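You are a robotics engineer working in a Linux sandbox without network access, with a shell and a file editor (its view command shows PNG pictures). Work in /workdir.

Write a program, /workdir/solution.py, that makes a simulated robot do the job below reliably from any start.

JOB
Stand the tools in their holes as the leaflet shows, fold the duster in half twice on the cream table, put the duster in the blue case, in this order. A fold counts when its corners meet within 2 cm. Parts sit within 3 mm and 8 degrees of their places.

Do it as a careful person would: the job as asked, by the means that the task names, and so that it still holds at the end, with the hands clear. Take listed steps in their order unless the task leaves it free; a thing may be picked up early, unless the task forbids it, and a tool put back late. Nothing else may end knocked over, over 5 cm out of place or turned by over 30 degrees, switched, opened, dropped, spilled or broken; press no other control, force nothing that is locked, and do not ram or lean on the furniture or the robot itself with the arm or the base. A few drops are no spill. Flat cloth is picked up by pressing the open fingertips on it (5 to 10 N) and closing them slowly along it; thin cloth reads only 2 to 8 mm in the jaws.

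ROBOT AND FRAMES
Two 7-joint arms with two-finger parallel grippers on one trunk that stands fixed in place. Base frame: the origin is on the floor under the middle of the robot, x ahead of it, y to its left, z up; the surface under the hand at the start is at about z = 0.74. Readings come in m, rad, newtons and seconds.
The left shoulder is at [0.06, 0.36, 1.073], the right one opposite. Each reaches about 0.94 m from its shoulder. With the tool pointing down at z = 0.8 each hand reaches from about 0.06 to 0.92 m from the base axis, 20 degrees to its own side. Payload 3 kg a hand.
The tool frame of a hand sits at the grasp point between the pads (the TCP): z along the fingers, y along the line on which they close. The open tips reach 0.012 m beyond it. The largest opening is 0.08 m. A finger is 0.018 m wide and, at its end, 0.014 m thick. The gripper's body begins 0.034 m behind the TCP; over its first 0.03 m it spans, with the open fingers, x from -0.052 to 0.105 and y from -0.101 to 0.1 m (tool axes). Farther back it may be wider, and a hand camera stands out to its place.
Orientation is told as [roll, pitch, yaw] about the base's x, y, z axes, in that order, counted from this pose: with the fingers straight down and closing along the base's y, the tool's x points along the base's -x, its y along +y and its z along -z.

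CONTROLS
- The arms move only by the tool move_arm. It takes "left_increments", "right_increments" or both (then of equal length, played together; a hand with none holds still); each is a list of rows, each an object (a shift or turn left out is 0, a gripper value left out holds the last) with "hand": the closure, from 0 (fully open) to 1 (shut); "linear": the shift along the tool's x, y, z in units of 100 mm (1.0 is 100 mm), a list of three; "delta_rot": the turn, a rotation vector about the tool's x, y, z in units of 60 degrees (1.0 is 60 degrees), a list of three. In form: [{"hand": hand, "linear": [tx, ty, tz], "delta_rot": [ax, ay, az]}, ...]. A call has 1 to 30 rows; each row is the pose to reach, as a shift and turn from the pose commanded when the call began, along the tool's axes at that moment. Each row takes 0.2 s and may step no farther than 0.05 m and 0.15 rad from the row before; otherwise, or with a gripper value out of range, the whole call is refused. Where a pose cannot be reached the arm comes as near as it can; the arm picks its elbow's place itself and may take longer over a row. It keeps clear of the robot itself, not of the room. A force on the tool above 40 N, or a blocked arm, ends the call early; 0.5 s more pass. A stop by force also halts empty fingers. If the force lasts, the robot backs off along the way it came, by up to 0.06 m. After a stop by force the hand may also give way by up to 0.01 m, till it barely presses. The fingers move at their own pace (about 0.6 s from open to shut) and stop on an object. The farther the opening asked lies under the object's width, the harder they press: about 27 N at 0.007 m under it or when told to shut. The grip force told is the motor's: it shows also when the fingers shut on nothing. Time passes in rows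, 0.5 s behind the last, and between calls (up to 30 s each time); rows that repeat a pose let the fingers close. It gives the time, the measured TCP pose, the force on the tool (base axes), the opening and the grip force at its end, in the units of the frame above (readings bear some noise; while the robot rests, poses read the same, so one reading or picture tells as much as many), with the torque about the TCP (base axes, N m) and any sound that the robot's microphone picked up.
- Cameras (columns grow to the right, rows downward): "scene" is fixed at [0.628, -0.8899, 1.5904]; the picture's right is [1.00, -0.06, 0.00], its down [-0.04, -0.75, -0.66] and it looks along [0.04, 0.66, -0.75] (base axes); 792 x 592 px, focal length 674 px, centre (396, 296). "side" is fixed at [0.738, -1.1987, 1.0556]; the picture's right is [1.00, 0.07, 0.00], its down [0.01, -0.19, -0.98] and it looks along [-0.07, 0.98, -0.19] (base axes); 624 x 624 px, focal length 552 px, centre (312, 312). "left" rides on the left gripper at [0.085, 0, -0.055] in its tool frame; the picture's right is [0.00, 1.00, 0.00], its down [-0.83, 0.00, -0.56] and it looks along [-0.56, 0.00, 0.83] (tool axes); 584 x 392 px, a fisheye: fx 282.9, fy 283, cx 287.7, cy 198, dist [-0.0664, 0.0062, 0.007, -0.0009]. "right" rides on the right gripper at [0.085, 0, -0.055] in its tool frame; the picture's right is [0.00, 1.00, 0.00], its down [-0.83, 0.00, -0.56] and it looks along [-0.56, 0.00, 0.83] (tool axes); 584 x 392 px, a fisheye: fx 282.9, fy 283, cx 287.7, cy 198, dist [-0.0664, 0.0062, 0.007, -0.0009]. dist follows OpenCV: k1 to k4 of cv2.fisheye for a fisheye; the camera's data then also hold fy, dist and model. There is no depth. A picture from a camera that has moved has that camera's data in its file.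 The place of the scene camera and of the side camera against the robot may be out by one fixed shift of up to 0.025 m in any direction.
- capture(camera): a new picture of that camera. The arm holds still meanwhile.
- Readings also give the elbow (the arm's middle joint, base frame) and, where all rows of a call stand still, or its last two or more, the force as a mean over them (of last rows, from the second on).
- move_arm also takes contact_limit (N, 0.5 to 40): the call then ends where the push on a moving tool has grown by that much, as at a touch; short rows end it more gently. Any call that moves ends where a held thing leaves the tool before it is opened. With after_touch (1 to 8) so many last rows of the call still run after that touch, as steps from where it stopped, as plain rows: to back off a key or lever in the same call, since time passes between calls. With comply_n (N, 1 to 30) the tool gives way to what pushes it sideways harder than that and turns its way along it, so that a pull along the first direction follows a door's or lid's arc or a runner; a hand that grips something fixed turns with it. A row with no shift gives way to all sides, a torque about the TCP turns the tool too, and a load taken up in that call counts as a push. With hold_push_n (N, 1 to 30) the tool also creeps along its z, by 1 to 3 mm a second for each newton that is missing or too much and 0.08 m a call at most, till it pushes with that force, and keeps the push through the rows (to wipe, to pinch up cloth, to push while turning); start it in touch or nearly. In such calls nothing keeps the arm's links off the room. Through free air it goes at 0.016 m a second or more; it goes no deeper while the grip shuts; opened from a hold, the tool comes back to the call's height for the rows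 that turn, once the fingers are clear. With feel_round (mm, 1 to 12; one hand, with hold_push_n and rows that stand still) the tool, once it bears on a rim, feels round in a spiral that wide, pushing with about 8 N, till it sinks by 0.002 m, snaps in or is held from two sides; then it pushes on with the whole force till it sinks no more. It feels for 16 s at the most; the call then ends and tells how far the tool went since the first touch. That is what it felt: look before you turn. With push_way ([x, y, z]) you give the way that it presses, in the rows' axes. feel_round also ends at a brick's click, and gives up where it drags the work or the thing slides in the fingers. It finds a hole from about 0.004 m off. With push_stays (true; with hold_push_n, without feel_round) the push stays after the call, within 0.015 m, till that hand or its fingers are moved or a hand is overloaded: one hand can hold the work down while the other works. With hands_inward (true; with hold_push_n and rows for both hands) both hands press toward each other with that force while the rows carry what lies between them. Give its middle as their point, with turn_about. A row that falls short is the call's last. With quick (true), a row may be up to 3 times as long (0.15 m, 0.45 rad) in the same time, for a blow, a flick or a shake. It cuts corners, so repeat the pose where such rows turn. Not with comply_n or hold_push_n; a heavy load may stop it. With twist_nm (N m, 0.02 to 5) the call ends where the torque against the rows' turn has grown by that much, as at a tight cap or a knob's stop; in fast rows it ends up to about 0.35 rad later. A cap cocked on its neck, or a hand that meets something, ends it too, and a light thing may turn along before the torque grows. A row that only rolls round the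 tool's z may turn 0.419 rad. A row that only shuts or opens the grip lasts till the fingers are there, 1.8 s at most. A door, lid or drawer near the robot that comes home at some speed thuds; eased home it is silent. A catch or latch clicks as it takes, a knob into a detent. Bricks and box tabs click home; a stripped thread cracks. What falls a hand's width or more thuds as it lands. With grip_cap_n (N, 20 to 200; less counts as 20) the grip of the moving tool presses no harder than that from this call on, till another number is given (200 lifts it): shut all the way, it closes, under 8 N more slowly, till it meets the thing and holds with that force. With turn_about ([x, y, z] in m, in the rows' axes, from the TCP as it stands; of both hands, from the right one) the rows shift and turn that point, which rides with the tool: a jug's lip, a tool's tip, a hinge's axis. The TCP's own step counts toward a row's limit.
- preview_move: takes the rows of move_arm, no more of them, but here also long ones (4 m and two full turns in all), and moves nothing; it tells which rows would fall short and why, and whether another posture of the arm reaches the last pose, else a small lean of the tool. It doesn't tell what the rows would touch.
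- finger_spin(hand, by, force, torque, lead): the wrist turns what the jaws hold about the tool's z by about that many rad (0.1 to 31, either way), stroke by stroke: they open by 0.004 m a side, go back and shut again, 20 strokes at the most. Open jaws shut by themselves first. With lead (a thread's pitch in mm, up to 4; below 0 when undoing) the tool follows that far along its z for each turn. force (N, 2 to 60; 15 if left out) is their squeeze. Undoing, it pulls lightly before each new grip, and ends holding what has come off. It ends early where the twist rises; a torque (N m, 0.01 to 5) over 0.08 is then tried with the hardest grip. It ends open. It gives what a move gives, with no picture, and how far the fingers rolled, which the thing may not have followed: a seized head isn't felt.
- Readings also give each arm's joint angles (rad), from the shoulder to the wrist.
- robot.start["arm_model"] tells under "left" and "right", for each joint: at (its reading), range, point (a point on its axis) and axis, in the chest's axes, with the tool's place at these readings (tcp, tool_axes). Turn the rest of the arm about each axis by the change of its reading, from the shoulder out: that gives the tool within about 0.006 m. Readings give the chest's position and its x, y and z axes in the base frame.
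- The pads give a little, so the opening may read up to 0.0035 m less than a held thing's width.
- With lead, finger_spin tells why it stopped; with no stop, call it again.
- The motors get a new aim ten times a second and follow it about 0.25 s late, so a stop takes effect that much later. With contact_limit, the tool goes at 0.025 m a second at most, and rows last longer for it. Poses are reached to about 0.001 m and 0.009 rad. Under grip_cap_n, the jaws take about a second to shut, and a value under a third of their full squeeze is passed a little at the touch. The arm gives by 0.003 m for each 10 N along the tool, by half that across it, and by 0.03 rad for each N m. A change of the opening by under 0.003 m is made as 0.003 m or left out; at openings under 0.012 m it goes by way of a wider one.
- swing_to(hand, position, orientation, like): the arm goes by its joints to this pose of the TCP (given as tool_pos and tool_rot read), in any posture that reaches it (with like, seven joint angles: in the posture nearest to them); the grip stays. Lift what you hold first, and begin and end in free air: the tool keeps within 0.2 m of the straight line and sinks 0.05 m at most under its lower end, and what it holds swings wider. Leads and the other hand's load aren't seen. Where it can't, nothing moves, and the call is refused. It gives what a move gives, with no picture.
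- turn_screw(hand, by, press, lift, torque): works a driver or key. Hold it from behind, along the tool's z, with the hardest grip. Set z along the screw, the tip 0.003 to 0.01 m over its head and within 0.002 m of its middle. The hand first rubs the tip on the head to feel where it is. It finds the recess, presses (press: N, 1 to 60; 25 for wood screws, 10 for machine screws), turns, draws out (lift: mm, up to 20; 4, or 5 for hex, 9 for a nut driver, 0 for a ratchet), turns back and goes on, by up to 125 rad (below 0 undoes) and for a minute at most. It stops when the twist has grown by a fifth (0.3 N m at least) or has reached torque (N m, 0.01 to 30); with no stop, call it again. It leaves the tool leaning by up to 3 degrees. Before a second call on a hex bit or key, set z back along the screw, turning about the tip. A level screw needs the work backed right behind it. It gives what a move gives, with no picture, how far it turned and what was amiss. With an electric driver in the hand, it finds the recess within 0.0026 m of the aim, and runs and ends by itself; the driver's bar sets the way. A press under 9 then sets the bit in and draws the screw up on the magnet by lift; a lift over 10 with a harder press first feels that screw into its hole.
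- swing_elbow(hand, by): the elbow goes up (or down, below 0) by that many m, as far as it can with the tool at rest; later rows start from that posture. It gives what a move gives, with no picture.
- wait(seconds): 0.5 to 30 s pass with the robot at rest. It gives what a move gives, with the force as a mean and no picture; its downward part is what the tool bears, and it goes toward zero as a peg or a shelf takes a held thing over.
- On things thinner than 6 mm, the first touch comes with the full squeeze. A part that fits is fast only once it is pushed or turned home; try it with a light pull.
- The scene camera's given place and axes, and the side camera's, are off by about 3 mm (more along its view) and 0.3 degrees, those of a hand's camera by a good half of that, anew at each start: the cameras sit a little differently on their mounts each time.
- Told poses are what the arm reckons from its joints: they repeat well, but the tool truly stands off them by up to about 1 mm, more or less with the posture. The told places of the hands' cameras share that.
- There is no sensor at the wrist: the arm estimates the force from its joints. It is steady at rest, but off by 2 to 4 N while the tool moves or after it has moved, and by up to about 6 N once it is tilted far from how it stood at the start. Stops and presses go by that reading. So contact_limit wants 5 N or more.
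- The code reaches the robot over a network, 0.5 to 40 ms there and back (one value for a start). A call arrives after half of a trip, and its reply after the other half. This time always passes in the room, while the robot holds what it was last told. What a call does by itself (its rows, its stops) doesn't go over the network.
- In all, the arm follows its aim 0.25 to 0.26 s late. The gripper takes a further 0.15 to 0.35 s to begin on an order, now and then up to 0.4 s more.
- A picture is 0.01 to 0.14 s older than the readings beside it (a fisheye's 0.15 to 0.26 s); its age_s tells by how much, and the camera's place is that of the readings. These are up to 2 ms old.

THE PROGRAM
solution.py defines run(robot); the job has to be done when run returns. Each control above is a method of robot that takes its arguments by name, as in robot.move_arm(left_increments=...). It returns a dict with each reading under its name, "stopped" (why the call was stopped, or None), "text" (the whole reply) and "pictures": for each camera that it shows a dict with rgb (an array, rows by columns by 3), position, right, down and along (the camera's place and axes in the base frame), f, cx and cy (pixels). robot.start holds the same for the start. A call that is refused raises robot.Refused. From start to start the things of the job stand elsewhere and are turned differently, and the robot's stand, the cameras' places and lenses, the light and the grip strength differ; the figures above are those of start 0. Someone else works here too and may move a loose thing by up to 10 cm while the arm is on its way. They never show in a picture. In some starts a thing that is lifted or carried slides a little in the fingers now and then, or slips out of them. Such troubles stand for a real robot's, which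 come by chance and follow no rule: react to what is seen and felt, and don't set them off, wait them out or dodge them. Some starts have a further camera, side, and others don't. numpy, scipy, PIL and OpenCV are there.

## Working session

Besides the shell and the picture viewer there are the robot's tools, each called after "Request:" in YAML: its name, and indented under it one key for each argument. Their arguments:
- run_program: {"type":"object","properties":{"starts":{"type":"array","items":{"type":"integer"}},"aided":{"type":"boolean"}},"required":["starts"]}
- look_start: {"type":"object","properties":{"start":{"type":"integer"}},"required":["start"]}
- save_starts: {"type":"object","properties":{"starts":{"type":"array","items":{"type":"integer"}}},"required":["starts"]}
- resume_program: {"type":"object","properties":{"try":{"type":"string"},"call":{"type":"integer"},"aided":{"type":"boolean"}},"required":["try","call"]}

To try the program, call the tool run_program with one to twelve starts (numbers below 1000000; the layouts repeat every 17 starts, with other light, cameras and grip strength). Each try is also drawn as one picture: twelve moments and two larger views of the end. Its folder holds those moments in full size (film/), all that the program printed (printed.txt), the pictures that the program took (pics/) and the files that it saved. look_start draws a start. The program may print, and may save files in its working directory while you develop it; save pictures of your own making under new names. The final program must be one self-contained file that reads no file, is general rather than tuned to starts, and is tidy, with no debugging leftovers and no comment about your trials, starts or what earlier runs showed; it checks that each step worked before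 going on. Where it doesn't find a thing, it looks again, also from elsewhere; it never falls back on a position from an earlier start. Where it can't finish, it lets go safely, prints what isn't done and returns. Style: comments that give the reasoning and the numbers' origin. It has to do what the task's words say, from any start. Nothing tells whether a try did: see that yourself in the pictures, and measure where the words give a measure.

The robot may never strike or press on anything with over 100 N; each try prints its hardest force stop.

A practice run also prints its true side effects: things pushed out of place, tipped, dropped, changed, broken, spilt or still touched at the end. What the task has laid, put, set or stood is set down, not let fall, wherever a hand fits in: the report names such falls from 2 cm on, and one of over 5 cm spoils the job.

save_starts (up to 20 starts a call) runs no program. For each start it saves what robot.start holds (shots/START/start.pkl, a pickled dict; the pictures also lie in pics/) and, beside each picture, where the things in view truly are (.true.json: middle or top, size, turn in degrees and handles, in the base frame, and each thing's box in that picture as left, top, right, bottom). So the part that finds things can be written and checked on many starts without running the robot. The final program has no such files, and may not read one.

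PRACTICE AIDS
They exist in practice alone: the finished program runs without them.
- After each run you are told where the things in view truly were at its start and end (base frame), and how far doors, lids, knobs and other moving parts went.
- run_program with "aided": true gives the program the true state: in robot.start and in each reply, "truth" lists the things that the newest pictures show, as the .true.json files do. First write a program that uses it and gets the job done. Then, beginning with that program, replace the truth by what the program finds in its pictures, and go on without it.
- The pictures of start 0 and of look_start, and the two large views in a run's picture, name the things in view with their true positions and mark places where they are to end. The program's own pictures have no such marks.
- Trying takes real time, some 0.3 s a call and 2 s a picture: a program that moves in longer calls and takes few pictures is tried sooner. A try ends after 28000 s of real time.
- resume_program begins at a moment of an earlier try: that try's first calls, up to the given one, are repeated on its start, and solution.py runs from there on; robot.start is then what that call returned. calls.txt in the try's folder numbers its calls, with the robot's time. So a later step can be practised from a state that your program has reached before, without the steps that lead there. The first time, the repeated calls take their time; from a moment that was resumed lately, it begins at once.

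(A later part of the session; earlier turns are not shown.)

Request:
run_program:
  starts: [123,124,125,126,127,128,129,130,131,132,133,134]
  aided: true

```text
start 123: the program ran to its end; ended at 1225 s after 574 calls; force stops 0; side effects: none; picture: runs/072_start123/film.png
truly, at the start (base frame, m): blue case middle [0.447, -0.242, 0.753], turned -46.0 degrees; oiler middle [0.524, -0.049, 0.784], turned -44.0 degrees; drill chuck middle [0.635, -0.088, 0.766], turned 68.0 degrees; brass arbor middle [0.616, -0.138, 0.773], turned -44.0 degrees; chip brush middle [0.499, -0.025, 0.787], turned -44.0 degrees; marking crayon middle [0.595, -0.117, 0.781], turned -44.0 degrees; tommy bar middle [0.548, -0.073, 0.778], turned -44.0 degrees; duster middle [0.62, -0.355, 0.755], its own corners [[0.659, -0.246, 0.741], [0.687, -0.33, 0.741], [0.621, -0.457, 0.741], [0.51, -0.356, 0.741]], 33% lying open; cream table top [0.923, -0.47, 0.74], turned -45.0 degrees; blue case inside top [0.43, -0.258, 0.744], turned -46.0 degrees; tool block middle [0.558, -0.082, 0.749], turned -44.0 degrees
truly, at the end (base frame, m): blue case middle [0.654, -0.452, 0.753], turned -45.0 degrees; oiler middle [0.666, -0.333, 0.784], turned -92.0 degrees; drill chuck middle [0.693, -0.359, 0.772], turned -21.0 degrees; brass arbor middle [0.716, -0.382, 0.773], turned -53.0 degrees; chip brush middle [0.738, -0.404, 0.787], turned -19.0 degrees; marking crayon middle [0.757, -0.422, 0.781], turned 11.0 degrees; tommy bar middle [0.775, -0.442, 0.778], turned 89.0 degrees; duster middle [0.639, -0.464, 0.75], its own corners [[0.627, -0.36, 0.749], [0.628, -0.361, 0.748], [0.649, -0.375, 0.751], [0.646, -0.379, 0.745]], 26% lying open; cream table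 top [0.923, -0.47, 0.74], turned -45.0 degrees; blue case inside top [0.638, -0.469, 0.744], turned -45.0 degrees; leaflet middle [0.941, -0.218, 0.873], turned -50.0 degrees; blue work t-shirt middle [0.933, -0.569, 0.784], its own corners (two of the hem, then the upper outer ends) [[0.873, -0.64, 0.743], [0.928, -0.549, 0.742], [0.964, -0.714, 0.752], [0.843, -0.575, 0.741]], the middle of its top edge [1.032, -0.515, 0.745], 12% lying open; tool block middle [0.558, -0.082, 0.749], turned -44.0 degrees

start 124: the program ran to its end; ended at 693 s after 346 calls; force stops 1, the hardest at 40 N; side effects: none; picture: runs/072_start124/film.png
truly, at the start (base frame, m): blue case middle [0.493, -0.043, 0.753], turned -39.0 degrees; oiler middle [0.631, 0.256, 0.778], turned -125.0 degrees; drill chuck middle [0.619, 0.073, 0.772], turned -45.0 degrees; brass arbor middle [0.7, 0.069, 0.767], turned -169.0 degrees; chip brush middle [0.547, 0.144, 0.787], turned -45.0 degrees; marking crayon middle [0.641, 0.05, 0.781], turned -45.0 degrees; tommy bar middle [0.596, 0.095, 0.778], turned -45.0 degrees; duster middle [0.705, -0.142, 0.759], its own corners [[0.704, -0.045, 0.741], [0.761, -0.122, 0.741], [0.708, -0.202, 0.741], [0.665, -0.069, 0.754]], 22% lying open; cream table top [0.958, -0.293, 0.74], turned -45.0 degrees; blue case inside top [0.479, -0.061, 0.744], turned -39.0 degrees; tool block middle [0.605, 0.086, 0.749], turned -45.0 degrees
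truly, at the end (base frame, m): blue case middle [0.694, -0.273, 0.753], turned -43.0 degrees; oiler middle [0.704, -0.155, 0.784], turned -120.0 degrees; drill chuck middle [0.731, -0.179, 0.772], turned 78.0 degrees; brass arbor middle [0.754, -0.202, 0.773], turned 107.0 degrees; chip brush middle [0.777, -0.223, 0.787], turned -17.0 degrees; marking crayon middle [0.796, -0.241, 0.781], turned 31.0 degrees; tommy bar middle [0.815, -0.259, 0.778], turned 123.0 degrees; duster middle [0.669, -0.284, 0.748], its own corners [[0.671, -0.185, 0.75], [0.663, -0.192, 0.745], [0.666, -0.189, 0.747], [0.668, -0.182, 0.748]], 26% lying open; cream table top [0.958, -0.293, 0.74], turned -45.0 degrees; blue case inside top [0.678, -0.29, 0.744], turned -43.0 degrees; leaflet middle [0.953, -0.06, 0.873], turned -44.0 degrees; blue work t-shirt middle [0.969, -0.392, 0.784], its own corners (two of the hem, then the upper outer ends) [[0.909, -0.463, 0.743], [0.963, -0.373, 0.742], [0.999, -0.537, 0.752], [0.879, -0.398, 0.741]], the middle of its top edge [1.068, -0.338, 0.745], 12% lying open; tool block middle [0.605, 0.086, 0.749], turned -45.0 degrees

start 125: the program ran to its end; ended at 651 s after 311 calls; force stops 2, the hardest at 40 N; side effects: none; picture: runs/072_start125/film.png
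truly, at the start (base frame, m): blue case middle [0.444, -0.255, 0.753], turned 57.0 degrees; oiler middle [0.454, -0.042, 0.778], turned -15.0 degrees; drill chuck middle [0.633, -0.075, 0.766], turned 101.0 degrees; brass arbor middle [0.527, -0.13, 0.767], turned 3.0 degrees; chip brush middle [0.477, 0.003, 0.787], turned -45.0 degrees; marking crayon middle [0.571, -0.091, 0.781], turned -45.0 degrees; tommy bar middle [0.525, -0.046, 0.778], turned -45.0 degrees; duster middle [0.665, -0.304, 0.76], its own corners [[0.668, -0.208, 0.745], [0.714, -0.284, 0.741], [0.705, -0.365, 0.768], [0.573, -0.279, 0.745]], 21% lying open; cream table top [0.887, -0.435, 0.74], turned -45.0 degrees; blue case inside top [0.463, -0.267, 0.744], turned 57.0 degrees; tool block middle [0.535, -0.055, 0.749], turned -45.0 degrees
truly, at the end (base frame, m): blue case middle [0.628, -0.406, 0.753], turned -40.0 degrees; oiler middle [0.63, -0.287, 0.784], turned 87.0 degrees; drill chuck middle [0.658, -0.311, 0.772], turned 165.0 degrees; brass arbor middle [0.684, -0.332, 0.773], turned 54.0 degrees; chip brush middle [0.707, -0.35, 0.787], turned -15.0 degrees; marking crayon middle [0.728, -0.368, 0.781], turned 19.0 degrees; tommy bar middle [0.747, -0.385, 0.778], turned 16.0 degrees; duster middle [0.601, -0.415, 0.749], its own corners [[0.586, -0.317, 0.763], [0.585, -0.322, 0.745], [0.587, -0.318, 0.748], [0.584, -0.316, 0.762]], 26% lying open; cream table top [0.887, -0.435, 0.74], turned -45.0 degrees; blue case inside top [0.613, -0.424, 0.744], turned -40.0 degrees; leaflet middle [0.9, -0.15, 0.873], turned -47.0 degrees; tool block middle [0.535, -0.055, 0.749], turned -45.0 degrees; blue work t-shirt middle [0.898, -0.534, 0.784], its own corners (two of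 the hem, then the upper outer ends) [[0.838, -0.605, 0.743], [0.893, -0.514, 0.742], [0.928, -0.678, 0.752], [0.808, -0.54, 0.741]], the middle of its top edge [0.997, -0.479, 0.745], 12% lying open

start 126: the program ran to its end; ended at 1202 s after 534 calls; force stops 2, the hardest at 40 N; side effects: none; picture: runs/072_start126/film.png
truly, at the start (base frame, m): blue case middle [0.496, -0.111, 0.753], turned -136.0 degrees; oiler middle [0.63, -0.042, 0.778], turned -89.0 degrees; drill chuck middle [0.565, 0.083, 0.766], turned -112.0 degrees; brass arbor middle [0.579, 0.135, 0.767], turned 46.0 degrees; chip brush middle [0.64, 0.121, 0.787], turned -53.0 degrees; marking crayon middle [0.72, 0.014, 0.781], turned -53.0 degrees; tommy bar middle [0.682, 0.066, 0.778], turned -53.0 degrees; duster middle [0.742, -0.255, 0.761], its own corners [[0.752, -0.153, 0.741], [0.797, -0.235, 0.741], [0.753, -0.325, 0.789], [0.679, -0.206, 0.75]], 22% lying open; cream table top [0.993, -0.329, 0.74], turned -45.0 degrees; blue case inside top [0.48, -0.094, 0.744], turned -136.0 degrees; tool block middle [0.69, 0.055, 0.749], turned -53.0 degrees
truly, at the end (base frame, m): blue case middle [0.726, -0.309, 0.753], turned -44.0 degrees; oiler middle [0.737, -0.19, 0.784], turned -7.0 degrees; drill chuck middle [0.763, -0.215, 0.772], turned -40.0 degrees; brass arbor middle [0.787, -0.239, 0.773], turned 68.0 degrees; chip brush middle [0.809, -0.259, 0.787], turned 20.0 degrees; marking crayon middle [0.829, -0.277, 0.781], turned 17.0 degrees; tommy bar middle [0.847, -0.296, 0.778], turned 25.0 degrees; duster middle [0.526, -0.089, 0.743], its own corners [[0.318, -0.102, 0.742], [0.541, -0.292, 0.741], [0.728, -0.072, 0.747],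 [0.519, 0.099, 0.755]], 95% lying open; cream table top [0.993, -0.329, 0.74], turned -45.0 degrees; blue case inside top [0.71, -0.325, 0.744], turned -44.0 degrees; tool block middle [0.69, 0.055, 0.749], turned -53.0 degrees; leaflet middle [1.006, -0.117, 0.873], turned -48.0 degrees

start 127: the program ran to its end; ended at 1104 s after 526 calls; force stops 2, the hardest at 40 N; side effects: none; picture: runs/072_start127/film.png
truly, at the start (base frame, m): blue case middle [0.442, -0.234, 0.753], turned 143.0 degrees; oiler middle [0.424, -0.027, 0.778], turned 161.0 degrees; drill chuck middle [0.5, -0.062, 0.766], turned 56.0 degrees; brass arbor middle [0.599, -0.105, 0.767], turned -112.0 degrees; chip brush middle [0.522, 0.025, 0.787], turned -45.0 degrees; marking crayon middle [0.617, -0.069, 0.781], turned -45.0 degrees; tommy bar middle [0.572, -0.024, 0.778], turned -45.0 degrees; duster middle [0.624, -0.335, 0.756], its own corners [[0.644, -0.23, 0.749], [0.683, -0.308, 0.741], [0.647, -0.399, 0.741], [0.51, -0.345, 0.749]], 32% lying open; cream table top [0.887, -0.435, 0.74], turned -45.0 degrees; blue case inside top [0.456, -0.216, 0.744], turned 143.0 degrees; tool block middle [0.581, -0.033, 0.749], turned -45.0 degrees
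truly, at the end (base frame, m): blue case middle [0.621, -0.414, 0.753], turned -44.0 degrees; oiler middle [0.63, -0.295, 0.784], turned -66.0 degrees; drill chuck middle [0.658, -0.322, 0.772], turned 151.0 degrees; brass arbor middle [0.681, -0.344, 0.773], turned -59.0 degrees; chip brush middle [0.703, -0.365, 0.787], turned 48.0 degrees; marking crayon middle [0.722, -0.384, 0.781], turned 30.0 degrees; tommy bar middle [0.741, -0.401, 0.778], turned 59.0 degrees; duster middle [0.606, -0.431, 0.748], its own corners [[0.602, -0.329, 0.755], [0.605, -0.334, 0.758], [0.602, -0.337, 0.745], [0.604, -0.336, 0.746]], 26% lying open; cream table top [0.887, -0.435, 0.74], turned -45.0 degrees; blue case inside top [0.605, -0.431, 0.744], turned -44.0 degrees; leaflet middle [0.915, -0.163, 0.873], turned -44.0 degrees; tool block middle [0.581, -0.033, 0.749], turned -45.0 degrees; blue work t-shirt middle [0.898, -0.534, 0.784], its own corners (two of the hem, then the upper outer ends) [[0.838, -0.605, 0.743], [0.893, -0.514, 0.742], [0.928, -0.678, 0.752], [0.808, -0.54, 0.741]], the middle of its top edge [0.997, -0.479, 0.745], 12% lying open

start 128: the program ran to its end; ended at 1043 s after 498 calls; force stops 1, the hardest at 40 N; side effects: none; picture: runs/072_start128/film.png
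truly, at the start (base frame, m): blue case middle [0.485, -0.133, 0.753], turned -35.0 degrees; oiler middle [0.594, 0.093, 0.778], turned 102.0 degrees; drill chuck middle [0.708, -0.004, 0.766], turned 119.0 degrees; brass arbor middle [0.641, 0.067, 0.767], turned 103.0 degrees; chip brush middle [0.546, 0.063, 0.787], turned -43.0 degrees; marking crayon middle [0.642, -0.029, 0.781], turned -43.0 degrees; tommy bar middle [0.596, 0.015, 0.778], turned -43.0 degrees; duster middle [0.707, -0.29, 0.761], its own corners [[0.717, -0.188, 0.741], [0.761, -0.271, 0.741], [0.717, -0.361, 0.789], [0.643, -0.241, 0.75]], 22% lying open; cream table top [0.958, -0.364, 0.74], turned -45.0 degrees; blue case inside top [0.472, -0.152, 0.744], turned -35.0 degrees
truly, at the end (base frame, m): blue case middle [0.702, -0.328, 0.753], turned -33.0 degrees; oiler middle [0.69, -0.209, 0.784], turned 101.0 degrees; drill chuck middle [0.722, -0.229, 0.772], turned -159.0 degrees; brass arbor middle [0.749, -0.247, 0.773], turned 174.0 degrees; chip brush middle [0.774, -0.263, 0.787], turned -2.0 degrees; marking crayon middle [0.797, -0.278, 0.781], turned 38.0 degrees; tommy bar middle [0.818, -0.292, 0.778], turned -2.0 degrees; duster middle [0.67, -0.345, 0.75], its own corners [[0.65, -0.254, 0.747], [0.641, -0.254, 0.757], [0.646, -0.25, 0.766], [0.648, -0.255, 0.746]], 25% lying open; cream table top [0.958, -0.364, 0.74], turned -45.0 degrees; blue case inside top [0.689, -0.347, 0.744], turned -33.0 degrees; leaflet middle [0.948, -0.115, 0.873], turned -40.0 degrees; tool block middle [0.605, 0.006, 0.749], turned -43.0 degrees; blue work t-shirt middle [0.968, -0.463, 0.784], its own corners (two of the hem, then the upper outer ends) [[0.908, -0.534, 0.743],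 [0.963, -0.443, 0.742], [0.999, -0.608, 0.752], [0.879, -0.469, 0.741]], the middle of its top edge [1.068, -0.409, 0.745], 12% lying open

start 129: the program ran to its end; ended at 782 s after 366 calls; force stops 0; side effects: none; picture: runs/072_start129/film.png
truly, at the start (base frame, m): blue case middle [0.512, -0.219, 0.753], turned 124.0 degrees; oiler middle [0.572, -0.022, 0.784], turned -45.0 degrees; drill chuck middle [0.697, -0.062, 0.766], turned 108.0 degrees; brass arbor middle [0.627, -0.013, 0.767], turned -116.0 degrees; chip brush middle [0.547, 0.003, 0.787], turned -45.0 degrees; marking crayon middle [0.641, -0.091, 0.781], turned -45.0 degrees; tommy bar middle [0.596, -0.046, 0.778], turned -45.0 degrees; duster middle [0.707, -0.361, 0.761], its own corners [[0.717, -0.259, 0.741], [0.762, -0.341, 0.741], [0.718, -0.431, 0.789], [0.643, -0.312, 0.75]], 22% lying open; cream table top [0.958, -0.435, 0.74], turned -45.0 degrees; blue case inside top [0.531, -0.206, 0.744], turned 124.0 degrees; tool block middle [0.605, -0.055, 0.749], turned -45.0 degrees
truly, at the end (base frame, m): blue case middle [0.685, -0.409, 0.753], turned -41.0 degrees; oiler middle [0.689, -0.289, 0.784], turned 69.0 degrees; drill chuck middle [0.717, -0.313, 0.772], turned 3.0 degrees; brass arbor middle [0.742, -0.335, 0.773], turned -167.0 degrees; chip brush middle [0.765, -0.355, 0.787], turned 58.0 degrees; marking crayon middle [0.785, -0.373, 0.781], turned 52.0 degrees; tommy bar middle [0.805, -0.39, 0.778], turned 41.0 degrees; duster middle [0.669, -0.42, 0.748], its own corners [[0.662, -0.324, 0.745], [0.664, -0.326, 0.76], [0.666, -0.321, 0.75], [0.664, -0.323, 0.748]], 25% lying open; cream table top [0.958, -0.435, 0.74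], turned -45.0 degrees; blue case inside top [0.669, -0.426, 0.744], turned -41.0 degrees; leaflet middle [0.963, -0.164, 0.873], turned -46.0 degrees; tool block middle [0.605, -0.055, 0.749], turned -45.0 degrees; blue work t-shirt middle [0.969, -0.534, 0.784], its own corners (two of the hem, then the upper outer ends) [[0.909, -0.605, 0.743], [0.963, -0.514, 0.742], [0.999, -0.678, 0.752], [0.879, -0.54, 0.741]], the middle of its top edge [1.068, -0.479, 0.745], 12% lying open

start 130: the program ran to its end; ended at 855 s after 406 calls; force stops 2, the hardest at 40 N; side effects: none; picture: runs/072_start130/film.png
truly, at the start (base frame, m): blue case middle [0.486, -0.056, 0.753], turned -49.0 degrees; oiler middle [0.595, 0.219, 0.778], turned -130.0 degrees; drill chuck middle [0.619, 0.073, 0.772], turned -45.0 degrees; brass arbor middle [0.686, 0.084, 0.767], turned 135.0 degrees; chip brush middle [0.547, 0.144, 0.787], turned -45.0 degrees; marking crayon middle [0.641, 0.05, 0.781], turned -45.0 degrees; tommy bar middle [0.596, 0.095, 0.778], turned -45.0 degrees; duster middle [0.717, -0.157, 0.763], its own corners [[0.711, -0.062, 0.755], [0.773, -0.138, 0.741], [0.732, -0.224, 0.741], [0.668, -0.1, 0.756]], 21% lying open; cream table top [0.958, -0.293, 0.74], turned -45.0 degrees; blue case inside top [0.468, -0.071, 0.744], turned -49.0 degrees; tool block middle [0.605, 0.086, 0.749], turned -45.0 degrees
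truly, at the end (base frame, m): blue case middle [0.692, -0.275, 0.753], turned -44.0 degrees; oiler middle [0.703, -0.156, 0.784], turned -145.0 degrees; drill chuck middle [0.73, -0.182, 0.772], turned -59.0 degrees; brass arbor middle [0.753, -0.206, 0.773], turned -90.0 degrees; chip brush middle [0.774, -0.225, 0.787], turned -19.0 degrees; marking crayon middle [0.793, -0.245, 0.781], turned 20.0 degrees; tommy bar middle [0.813, -0.263, 0.778], turned 112.0 degrees; duster middle [0.677, -0.292, 0.749], its own corners [[0.679, -0.19, 0.755], [0.674, -0.2, 0.745], [0.677, -0.198, 0.746], [0.676, -0.188, 0.749]], 27% lying open; cream table top [0.958, -0.293, 0.74], turned -45.0 degrees; blue case inside top [0.676, -0.292, 0.744], turned -44.0 degrees; leaflet middle [0.955, -0.041, 0.873], turned -50.0 degrees; tool block middle [0.605, 0.086, 0.749], turned -45.0 degrees; blue work t-shirt middle [0.969, -0.392, 0.784], its own corners (two of the hem, then the upper outer ends) [[0.909, -0.463, 0.743], [0.963, -0.373, 0.742], [0.999, -0.537, 0.752], [0.879, -0.398, 0.741]], the middle of its top edge [1.068, -0.338, 0.745], 12% lying open

start 131: the program ran to its end; ended at 694 s after 341 calls; force stops 0; side effects: none; picture: runs/072_start131/film.png
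truly, at the start (base frame, m): blue case middle [0.524, -0.264, 0.753], turned 28.0 degrees; oiler middle [0.615, 0.007, 0.778], turned 110.0 degrees; drill chuck middle [0.655, 0.162, 0.766], turned -138.0 degrees; brass arbor middle [0.537, -0.043, 0.767], turned 15.0 degrees; chip brush middle [0.547, 0.003, 0.787], turned -45.0 degrees; marking crayon middle [0.641, -0.091, 0.781], turned -45.0 degrees; tommy bar middle [0.596, -0.046, 0.778], turned -45.0 degrees; duster middle [0.703, -0.373, 0.757], its own corners [[0.716, -0.259, 0.741], [0.762, -0.342, 0.741], [0.719, -0.459, 0.744], [0.599, -0.395, 0.777]], 27% lying open; cream table top [0.958, -0.435, 0.74], turned -45.0 degrees; blue case inside top [0.534, -0.284, 0.744], turned 28.0 degrees; tool block middle [0.605, -0.055, 0.749], turned -45.0 degrees
truly, at the end (base frame, m): blue case middle [0.697, -0.41, 0.753], turned -41.0 degrees; oiler middle [0.702, -0.291, 0.784], turned 41.0 degrees; drill chuck middle [0.73, -0.315, 0.772], turned -92.0 degrees; brass arbor middle [0.754, -0.337, 0.773], turned -65.0 degrees; chip brush middle [0.777, -0.357, 0.787], turned -15.0 degrees; marking crayon middle [0.798, -0.374, 0.781], turned 48.0 degrees; tommy bar middle [0.817, -0.392, 0.778], turned 24.0 degrees; duster middle [0.682, -0.427, 0.749], its own corners [[0.678, -0.332, 0.746], [0.679, -0.332, 0.756], [0.679, -0.326, 0.759], [0.677, -0.334, 0.745]], 26% lying open; cream table top [0.958, -0.435, 0.74], turned -45.0 degrees; blue case inside top [0.682, -0.427, 0.744], turned -41.0 degrees; leaflet middle [0.958, -0.183, 0.873], turned -43.0 degrees; tool block middle [0.605, -0.055, 0.749], turned -45.0 degrees; blue work t-shirt middle [0.969, -0.534, 0.784], its own corners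 (two of the hem, then the upper outer ends) [[0.909, -0.605, 0.743], [0.963, -0.514, 0.742], [0.999, -0.678, 0.752], [0.879, -0.54, 0.741]], the middle of its top edge [1.068, -0.479, 0.745], 12% lying open

start 132: the program ran to its end; ended at 800 s after 401 calls; force stops 2, the hardest at 40 N; side effects: none; picture: runs/072_start132/film.png
truly, at the start (base frame, m): blue case middle [0.422, -0.237, 0.753], turned -139.0 degrees; oiler middle [0.452, 0.031, 0.778], turned 130.0 degrees; drill chuck middle [0.501, -0.078, 0.766], turned -36.0 degrees; brass arbor middle [0.464, -0.056, 0.767], turned -145.0 degrees; chip brush middle [0.519, 0.008, 0.787], turned -43.0 degrees; marking crayon middle [0.617, -0.083, 0.781], turned -43.0 degrees; tommy bar middle [0.57, -0.039, 0.778], turned -43.0 degrees; duster middle [0.614, -0.311, 0.757], its own corners [[0.618, -0.195, 0.741], [0.674, -0.277, 0.742], [0.608, -0.371, 0.741], [0.523, -0.328, 0.741]], 28% lying open; cream table top [0.887, -0.435, 0.74], turned -45.0 degrees; blue case inside top [0.406, -0.22, 0.744], turned -139.0 degrees; tool block middle [0.579, -0.048, 0.749], turned -43.0 degrees
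truly, at the end (base frame, m): blue case middle [0.622, -0.414, 0.753], turned -44.0 degrees; oiler middle [0.632, -0.295, 0.784], turned 159.0 degrees; drill chuck middle [0.659, -0.321, 0.772], turned -1.0 degrees; brass arbor middle [0.683, -0.344, 0.773], turned -78.0 degrees; chip brush middle [0.705, -0.365, 0.787], turned 22.0 degrees; marking crayon middle [0.724, -0.383, 0.781], turned 32.0 degrees; tommy bar middle [0.743, -0.401, 0.778], turned 23.0 degrees; duster middle [0.61, -0.424, 0.75], its own corners [[0.604, -0.335, 0.745], [0.614, -0.327, 0.745], [0.616, -0.319, 0.746], [0.614, -0.327, 0.755]], 26% lying open; cream table top [0.887, -0.435, 0.74], turned -45.0 degrees; blue case inside top [0.606, -0.43, 0.744], turned -44.0 degrees; leaflet middle [0.886, -0.203, 0.873], turned -46.0 degrees; tool block middle [0.579, -0.048, 0.749], turned -43.0 degrees; blue work t-shirt middle [0.898, -0.534, 0.784], its own corners (two of the hem, then the upper outer ends) [[0.838, -0.605, 0.743], [0.893, -0.514, 0.742], [0.928, -0.678, 0.752], [0.808, -0.54, 0.741]], the middle of its top edge [0.997, -0.479, 0.745], 12% lying open

start 133: the program ran to its end; ended at 963 s after 494 calls; force stops 0; side effects: none; picture: runs/072_start133/film.png
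truly, at the start (base frame, m): blue case middle [0.594, -0.139, 0.753], turned -50.0 degrees; oiler middle [0.663, 0.123, 0.778], turned 77.0 degrees; drill chuck middle [0.695, 0.072, 0.766], turned -57.0 degrees; brass arbor middle [0.494, -0.049, 0.767], turned -24.0 degrees; chip brush middle [0.618, 0.073, 0.787], turned -45.0 degrees; marking crayon middle [0.712, -0.021, 0.781], turned -45.0 degrees; tommy bar middle [0.667, 0.025, 0.778], turned -45.0 degrees; duster middle [0.749, -0.279, 0.757], its own corners [[0.754, -0.169, 0.741], [0.81, -0.247, 0.741], [0.743, -0.345, 0.741], [0.667, -0.258, 0.764]], 25% lying open; cream table top [1.029, -0.364, 0.74], turned -45.0 degrees; blue case inside top [0.576, -0.153, 0.744], turned -50.0 degrees; tool block middle [0.676, 0.015, 0.749], turned -45.0 degrees
truly, at the end (base frame, m): blue case middle [0.763, -0.343, 0.753], turned -44.0 degrees; oiler middle [0.774, -0.224, 0.784], turned 63.0 degrees; drill chuck middle [0.8, -0.25, 0.772], turned -171.0 degrees; brass arbor middle [0.824, -0.272, 0.773], turned -14.0 degrees; chip brush middle [0.845, -0.293, 0.787], turned -14.0 degrees; marking crayon middle [0.865, -0.312, 0.781], turned 26.0 degrees; tommy bar middle [0.885, -0.331, 0.778], turned 68.0 degrees; duster middle [0.747, -0.36, 0.749], its own corners [[0.743, -0.256, 0.752], [0.756, -0.267, 0.75], [0.746, -0.268, 0.748], [0.751, -0.264, 0.766]], 25% lying open; cream table top [1.029, -0.364, 0.74], turned -45.0 degrees; blue case inside top [0.747, -0.359, 0.744], turned -44.0 degrees; leaflet middle [1.038, -0.128, 0.873], turned -42.0 degrees; blue work t-shirt middle [1.039, -0.463, 0.784], its own corners (two of the hem, then the upper outer ends) [[0.979, -0.534, 0.743],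 [1.034, -0.443, 0.742], [1.07, -0.608, 0.752], [0.949, -0.469, 0.741]], the middle of its top edge [1.138, -0.409, 0.745], 12% lying open; tool block middle [0.675, 0.016, 0.749], turned -45.0 degrees

start 134: the program ran to its end; ended at 1167 s after 527 calls; force stops 5, the hardest at 40 N; side effects: none; picture: runs/072_start134/film.png
truly, at the start (base frame, m): blue case middle [0.442, -0.19, 0.753], turned 47.0 degrees; oiler middle [0.52, -0.06, 0.778], turned 115.0 degrees; drill chuck middle [0.478, -0.011, 0.766], turned 33.0 degrees; brass arbor middle [0.568, -0.104, 0.767], turned -39.0 degrees; chip brush middle [0.521, 0.024, 0.787], turned -45.0 degrees; marking crayon middle [0.615, -0.071, 0.781], turned -45.0 degrees; tommy bar middle [0.57, -0.025, 0.778], turned -45.0 degrees; duster middle [0.631, -0.319, 0.758], its own corners [[0.645, -0.204, 0.744], [0.694, -0.287, 0.741], [0.608, -0.371, 0.741], [0.58, -0.264, 0.75]], 28% lying open; cream table top [0.923, -0.4, 0.74], turned -45.0 degrees; blue case inside top [0.459, -0.206, 0.744], turned 47.0 degrees; tool block middle [0.579, -0.035, 0.749], turned -45.0 degrees
truly, at the end (base frame, m): blue case middle [0.656, -0.38, 0.753], turned -44.0 degrees; oiler middle [0.668, -0.262, 0.784], turned 25.0 degrees; drill chuck middle [0.695, -0.288, 0.772], turned 80.0 degrees; brass arbor middle [0.718, -0.31, 0.773], turned 19.0 degrees; chip brush middle [0.739, -0.332, 0.787], turned -18.0 degrees; marking crayon middle [0.759, -0.35, 0.781], turned 23.0 degrees; tommy bar middle [0.777, -0.368, 0.778], turned 23.0 degrees; duster middle [0.535, -0.2, 0.759], its own corners [[0.511, -0.23, 0.746], [0.523, -0.205, 0.741], [0.528, -0.221, 0.741], [0.569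, -0.213, 0.741]], 19% lying open; cream table top [0.923, -0.4, 0.74], turned -45.0 degrees; blue case inside top [0.64, -0.397, 0.744], turned -44.0 degrees; tool block middle [0.579, -0.035, 0.749], turned -45.0 degrees; leaflet middle [0.906, -0.184, 0.873], turned -46.0 degrees
```

```bash
cd /workdir; ls; wc -l src/*; cat build.sh; cat sm.sh lg.sh; cat dev/m8.py; cat dev/lib.py
```

```text
allp.sh
build.sh
cl.py
cm.py
cz.py
dev
dv.py
ed.py
fz.py
geo.py
ik.py
kz.py
lay.py
lg.sh
looks.py
mid.py
mont.py
orth.py
pics
pv.py
pz.py
rs.py
runs
shots
show.sh
sm.sh
snaps.py
solution.py
src
start0
tc.py
tr.py
trk.py
v
v2.sh
var.sh
zoom.py
  273 src/10_motion.py
  110 src/20_view.py
  104 src/25_table.py
  269 src/30_things.py
  124 src/40_bench.py
  238 src/50_tools.py
   85 src/60_case.py
  649 src/70_duster.py
 1852 total
#!/bin/bash
# build.sh [dev main]  -> solution.py (with #DEV lines)
cd /workdir; if [ -n "$1" ]; then cat $(ls src/*.py | grep -v 90_) dev/state.py $1; else cat src/*.py; fi > solution.py; python -c "import ast;ast.parse(open('solution.py').read())"
#!/bin/bash
# sm.sh RUN START...: one line per round
r=$1; shift; for s in "$@"; do echo "== $s"; ./lg.sh $r $s 330 | grep -E 'ROUND|SETBACK|RESULT|^edge|look area|scoop2' | grep -v -E 'RESULT (far|near|close)' | sed -E 's/RESULT (\w+) (p[0-9]+) t [0-9]+ \[\[.*\]\] /\1 \2 /; s/box \[[^]]*\] //; s/\[\[.*//; s/\[[0-9]+ (p[0-9]+)\] look area/\1/; s/\[[0-9]+ p[0-9]+\] scoop2 \S+/roll/; s/edge \[.*\] /e /; s/SETBACK the/!/; s/ROUND/@/; s/(hand|arm) does not hold the duster/lost/; s/\. / /g; s/\.\]/]/g' | tr '\n' ' ' | tr '@' '\n' | sed 's/  */ /g' | uniq -f2 | head -${N:-30}; echo; done
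#!/bin/bash
# lg.sh RUN START [width]: the log after the tools
awk '/^STATE tools/{f=1;next} f||!h' h=$(grep -c '^STATE tools' runs/$1_start$2/log.txt) runs/$1_start$2/log.txt | grep -v -E '^STATE|^case fit' | sed -E 's/ +/ /g; s/stopped in row [0-9]+ \([a-z]+ hand\): //; s/; the commanded.*//; s/time: [0-9.]+$//; /^(left|right)_/d' | cut -c1-${3:-200}
def run(robot):
    b,D,tag=start(robot);V['until']=1150
    try:
        if tag=='tools': D.make_room();mark(b,'room',D.home)
        D.run();log('DONE');D.right.rise()
    except Setback as e: log('GAVE UP',e)
def corners(D):
    C=np.array(TRUTH['duster']['own_corners']);return np.c_[D.table.uv(C),C[:,2]-TABLE_Z]
def result(D,tag,o=None,more=''):
    box=''
    if o is not None: m,s,a=o.box();box='box %s %s %.0f fill %.2f'%(np.round(m*1000),np.round(s*1000),a,o.area/s.prod())
    if 'duster' not in TRUTH: return log('RESULT',tag,'p%d'%dev_note.n,'t %.0f'%D.right.time,box,more)
    C=corners(D)*1000;d=np.linalg.norm(C[:,None]-C,axis=2);k=np.lexsort((C[:,2],C[:,0]>C[:,0].mean())) if d.max()>150 else np.argsort(C[:,2])
    dd=np.sort(d[np.triu_indices(4,1)]).round();xy=np.linalg.norm(C[:,None,:2]-C[:,:2],axis=2).max()
    log('RESULT',tag,'p%d'%dev_note.n,'t %.0f'%D.right.time,np.round(C[k]).astype(int).tolist(),box,more,'pairs %s'%dd[:2] if d.max()>150 else 'max %.0f xy %.0f'%(dd[-1],xy))
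```

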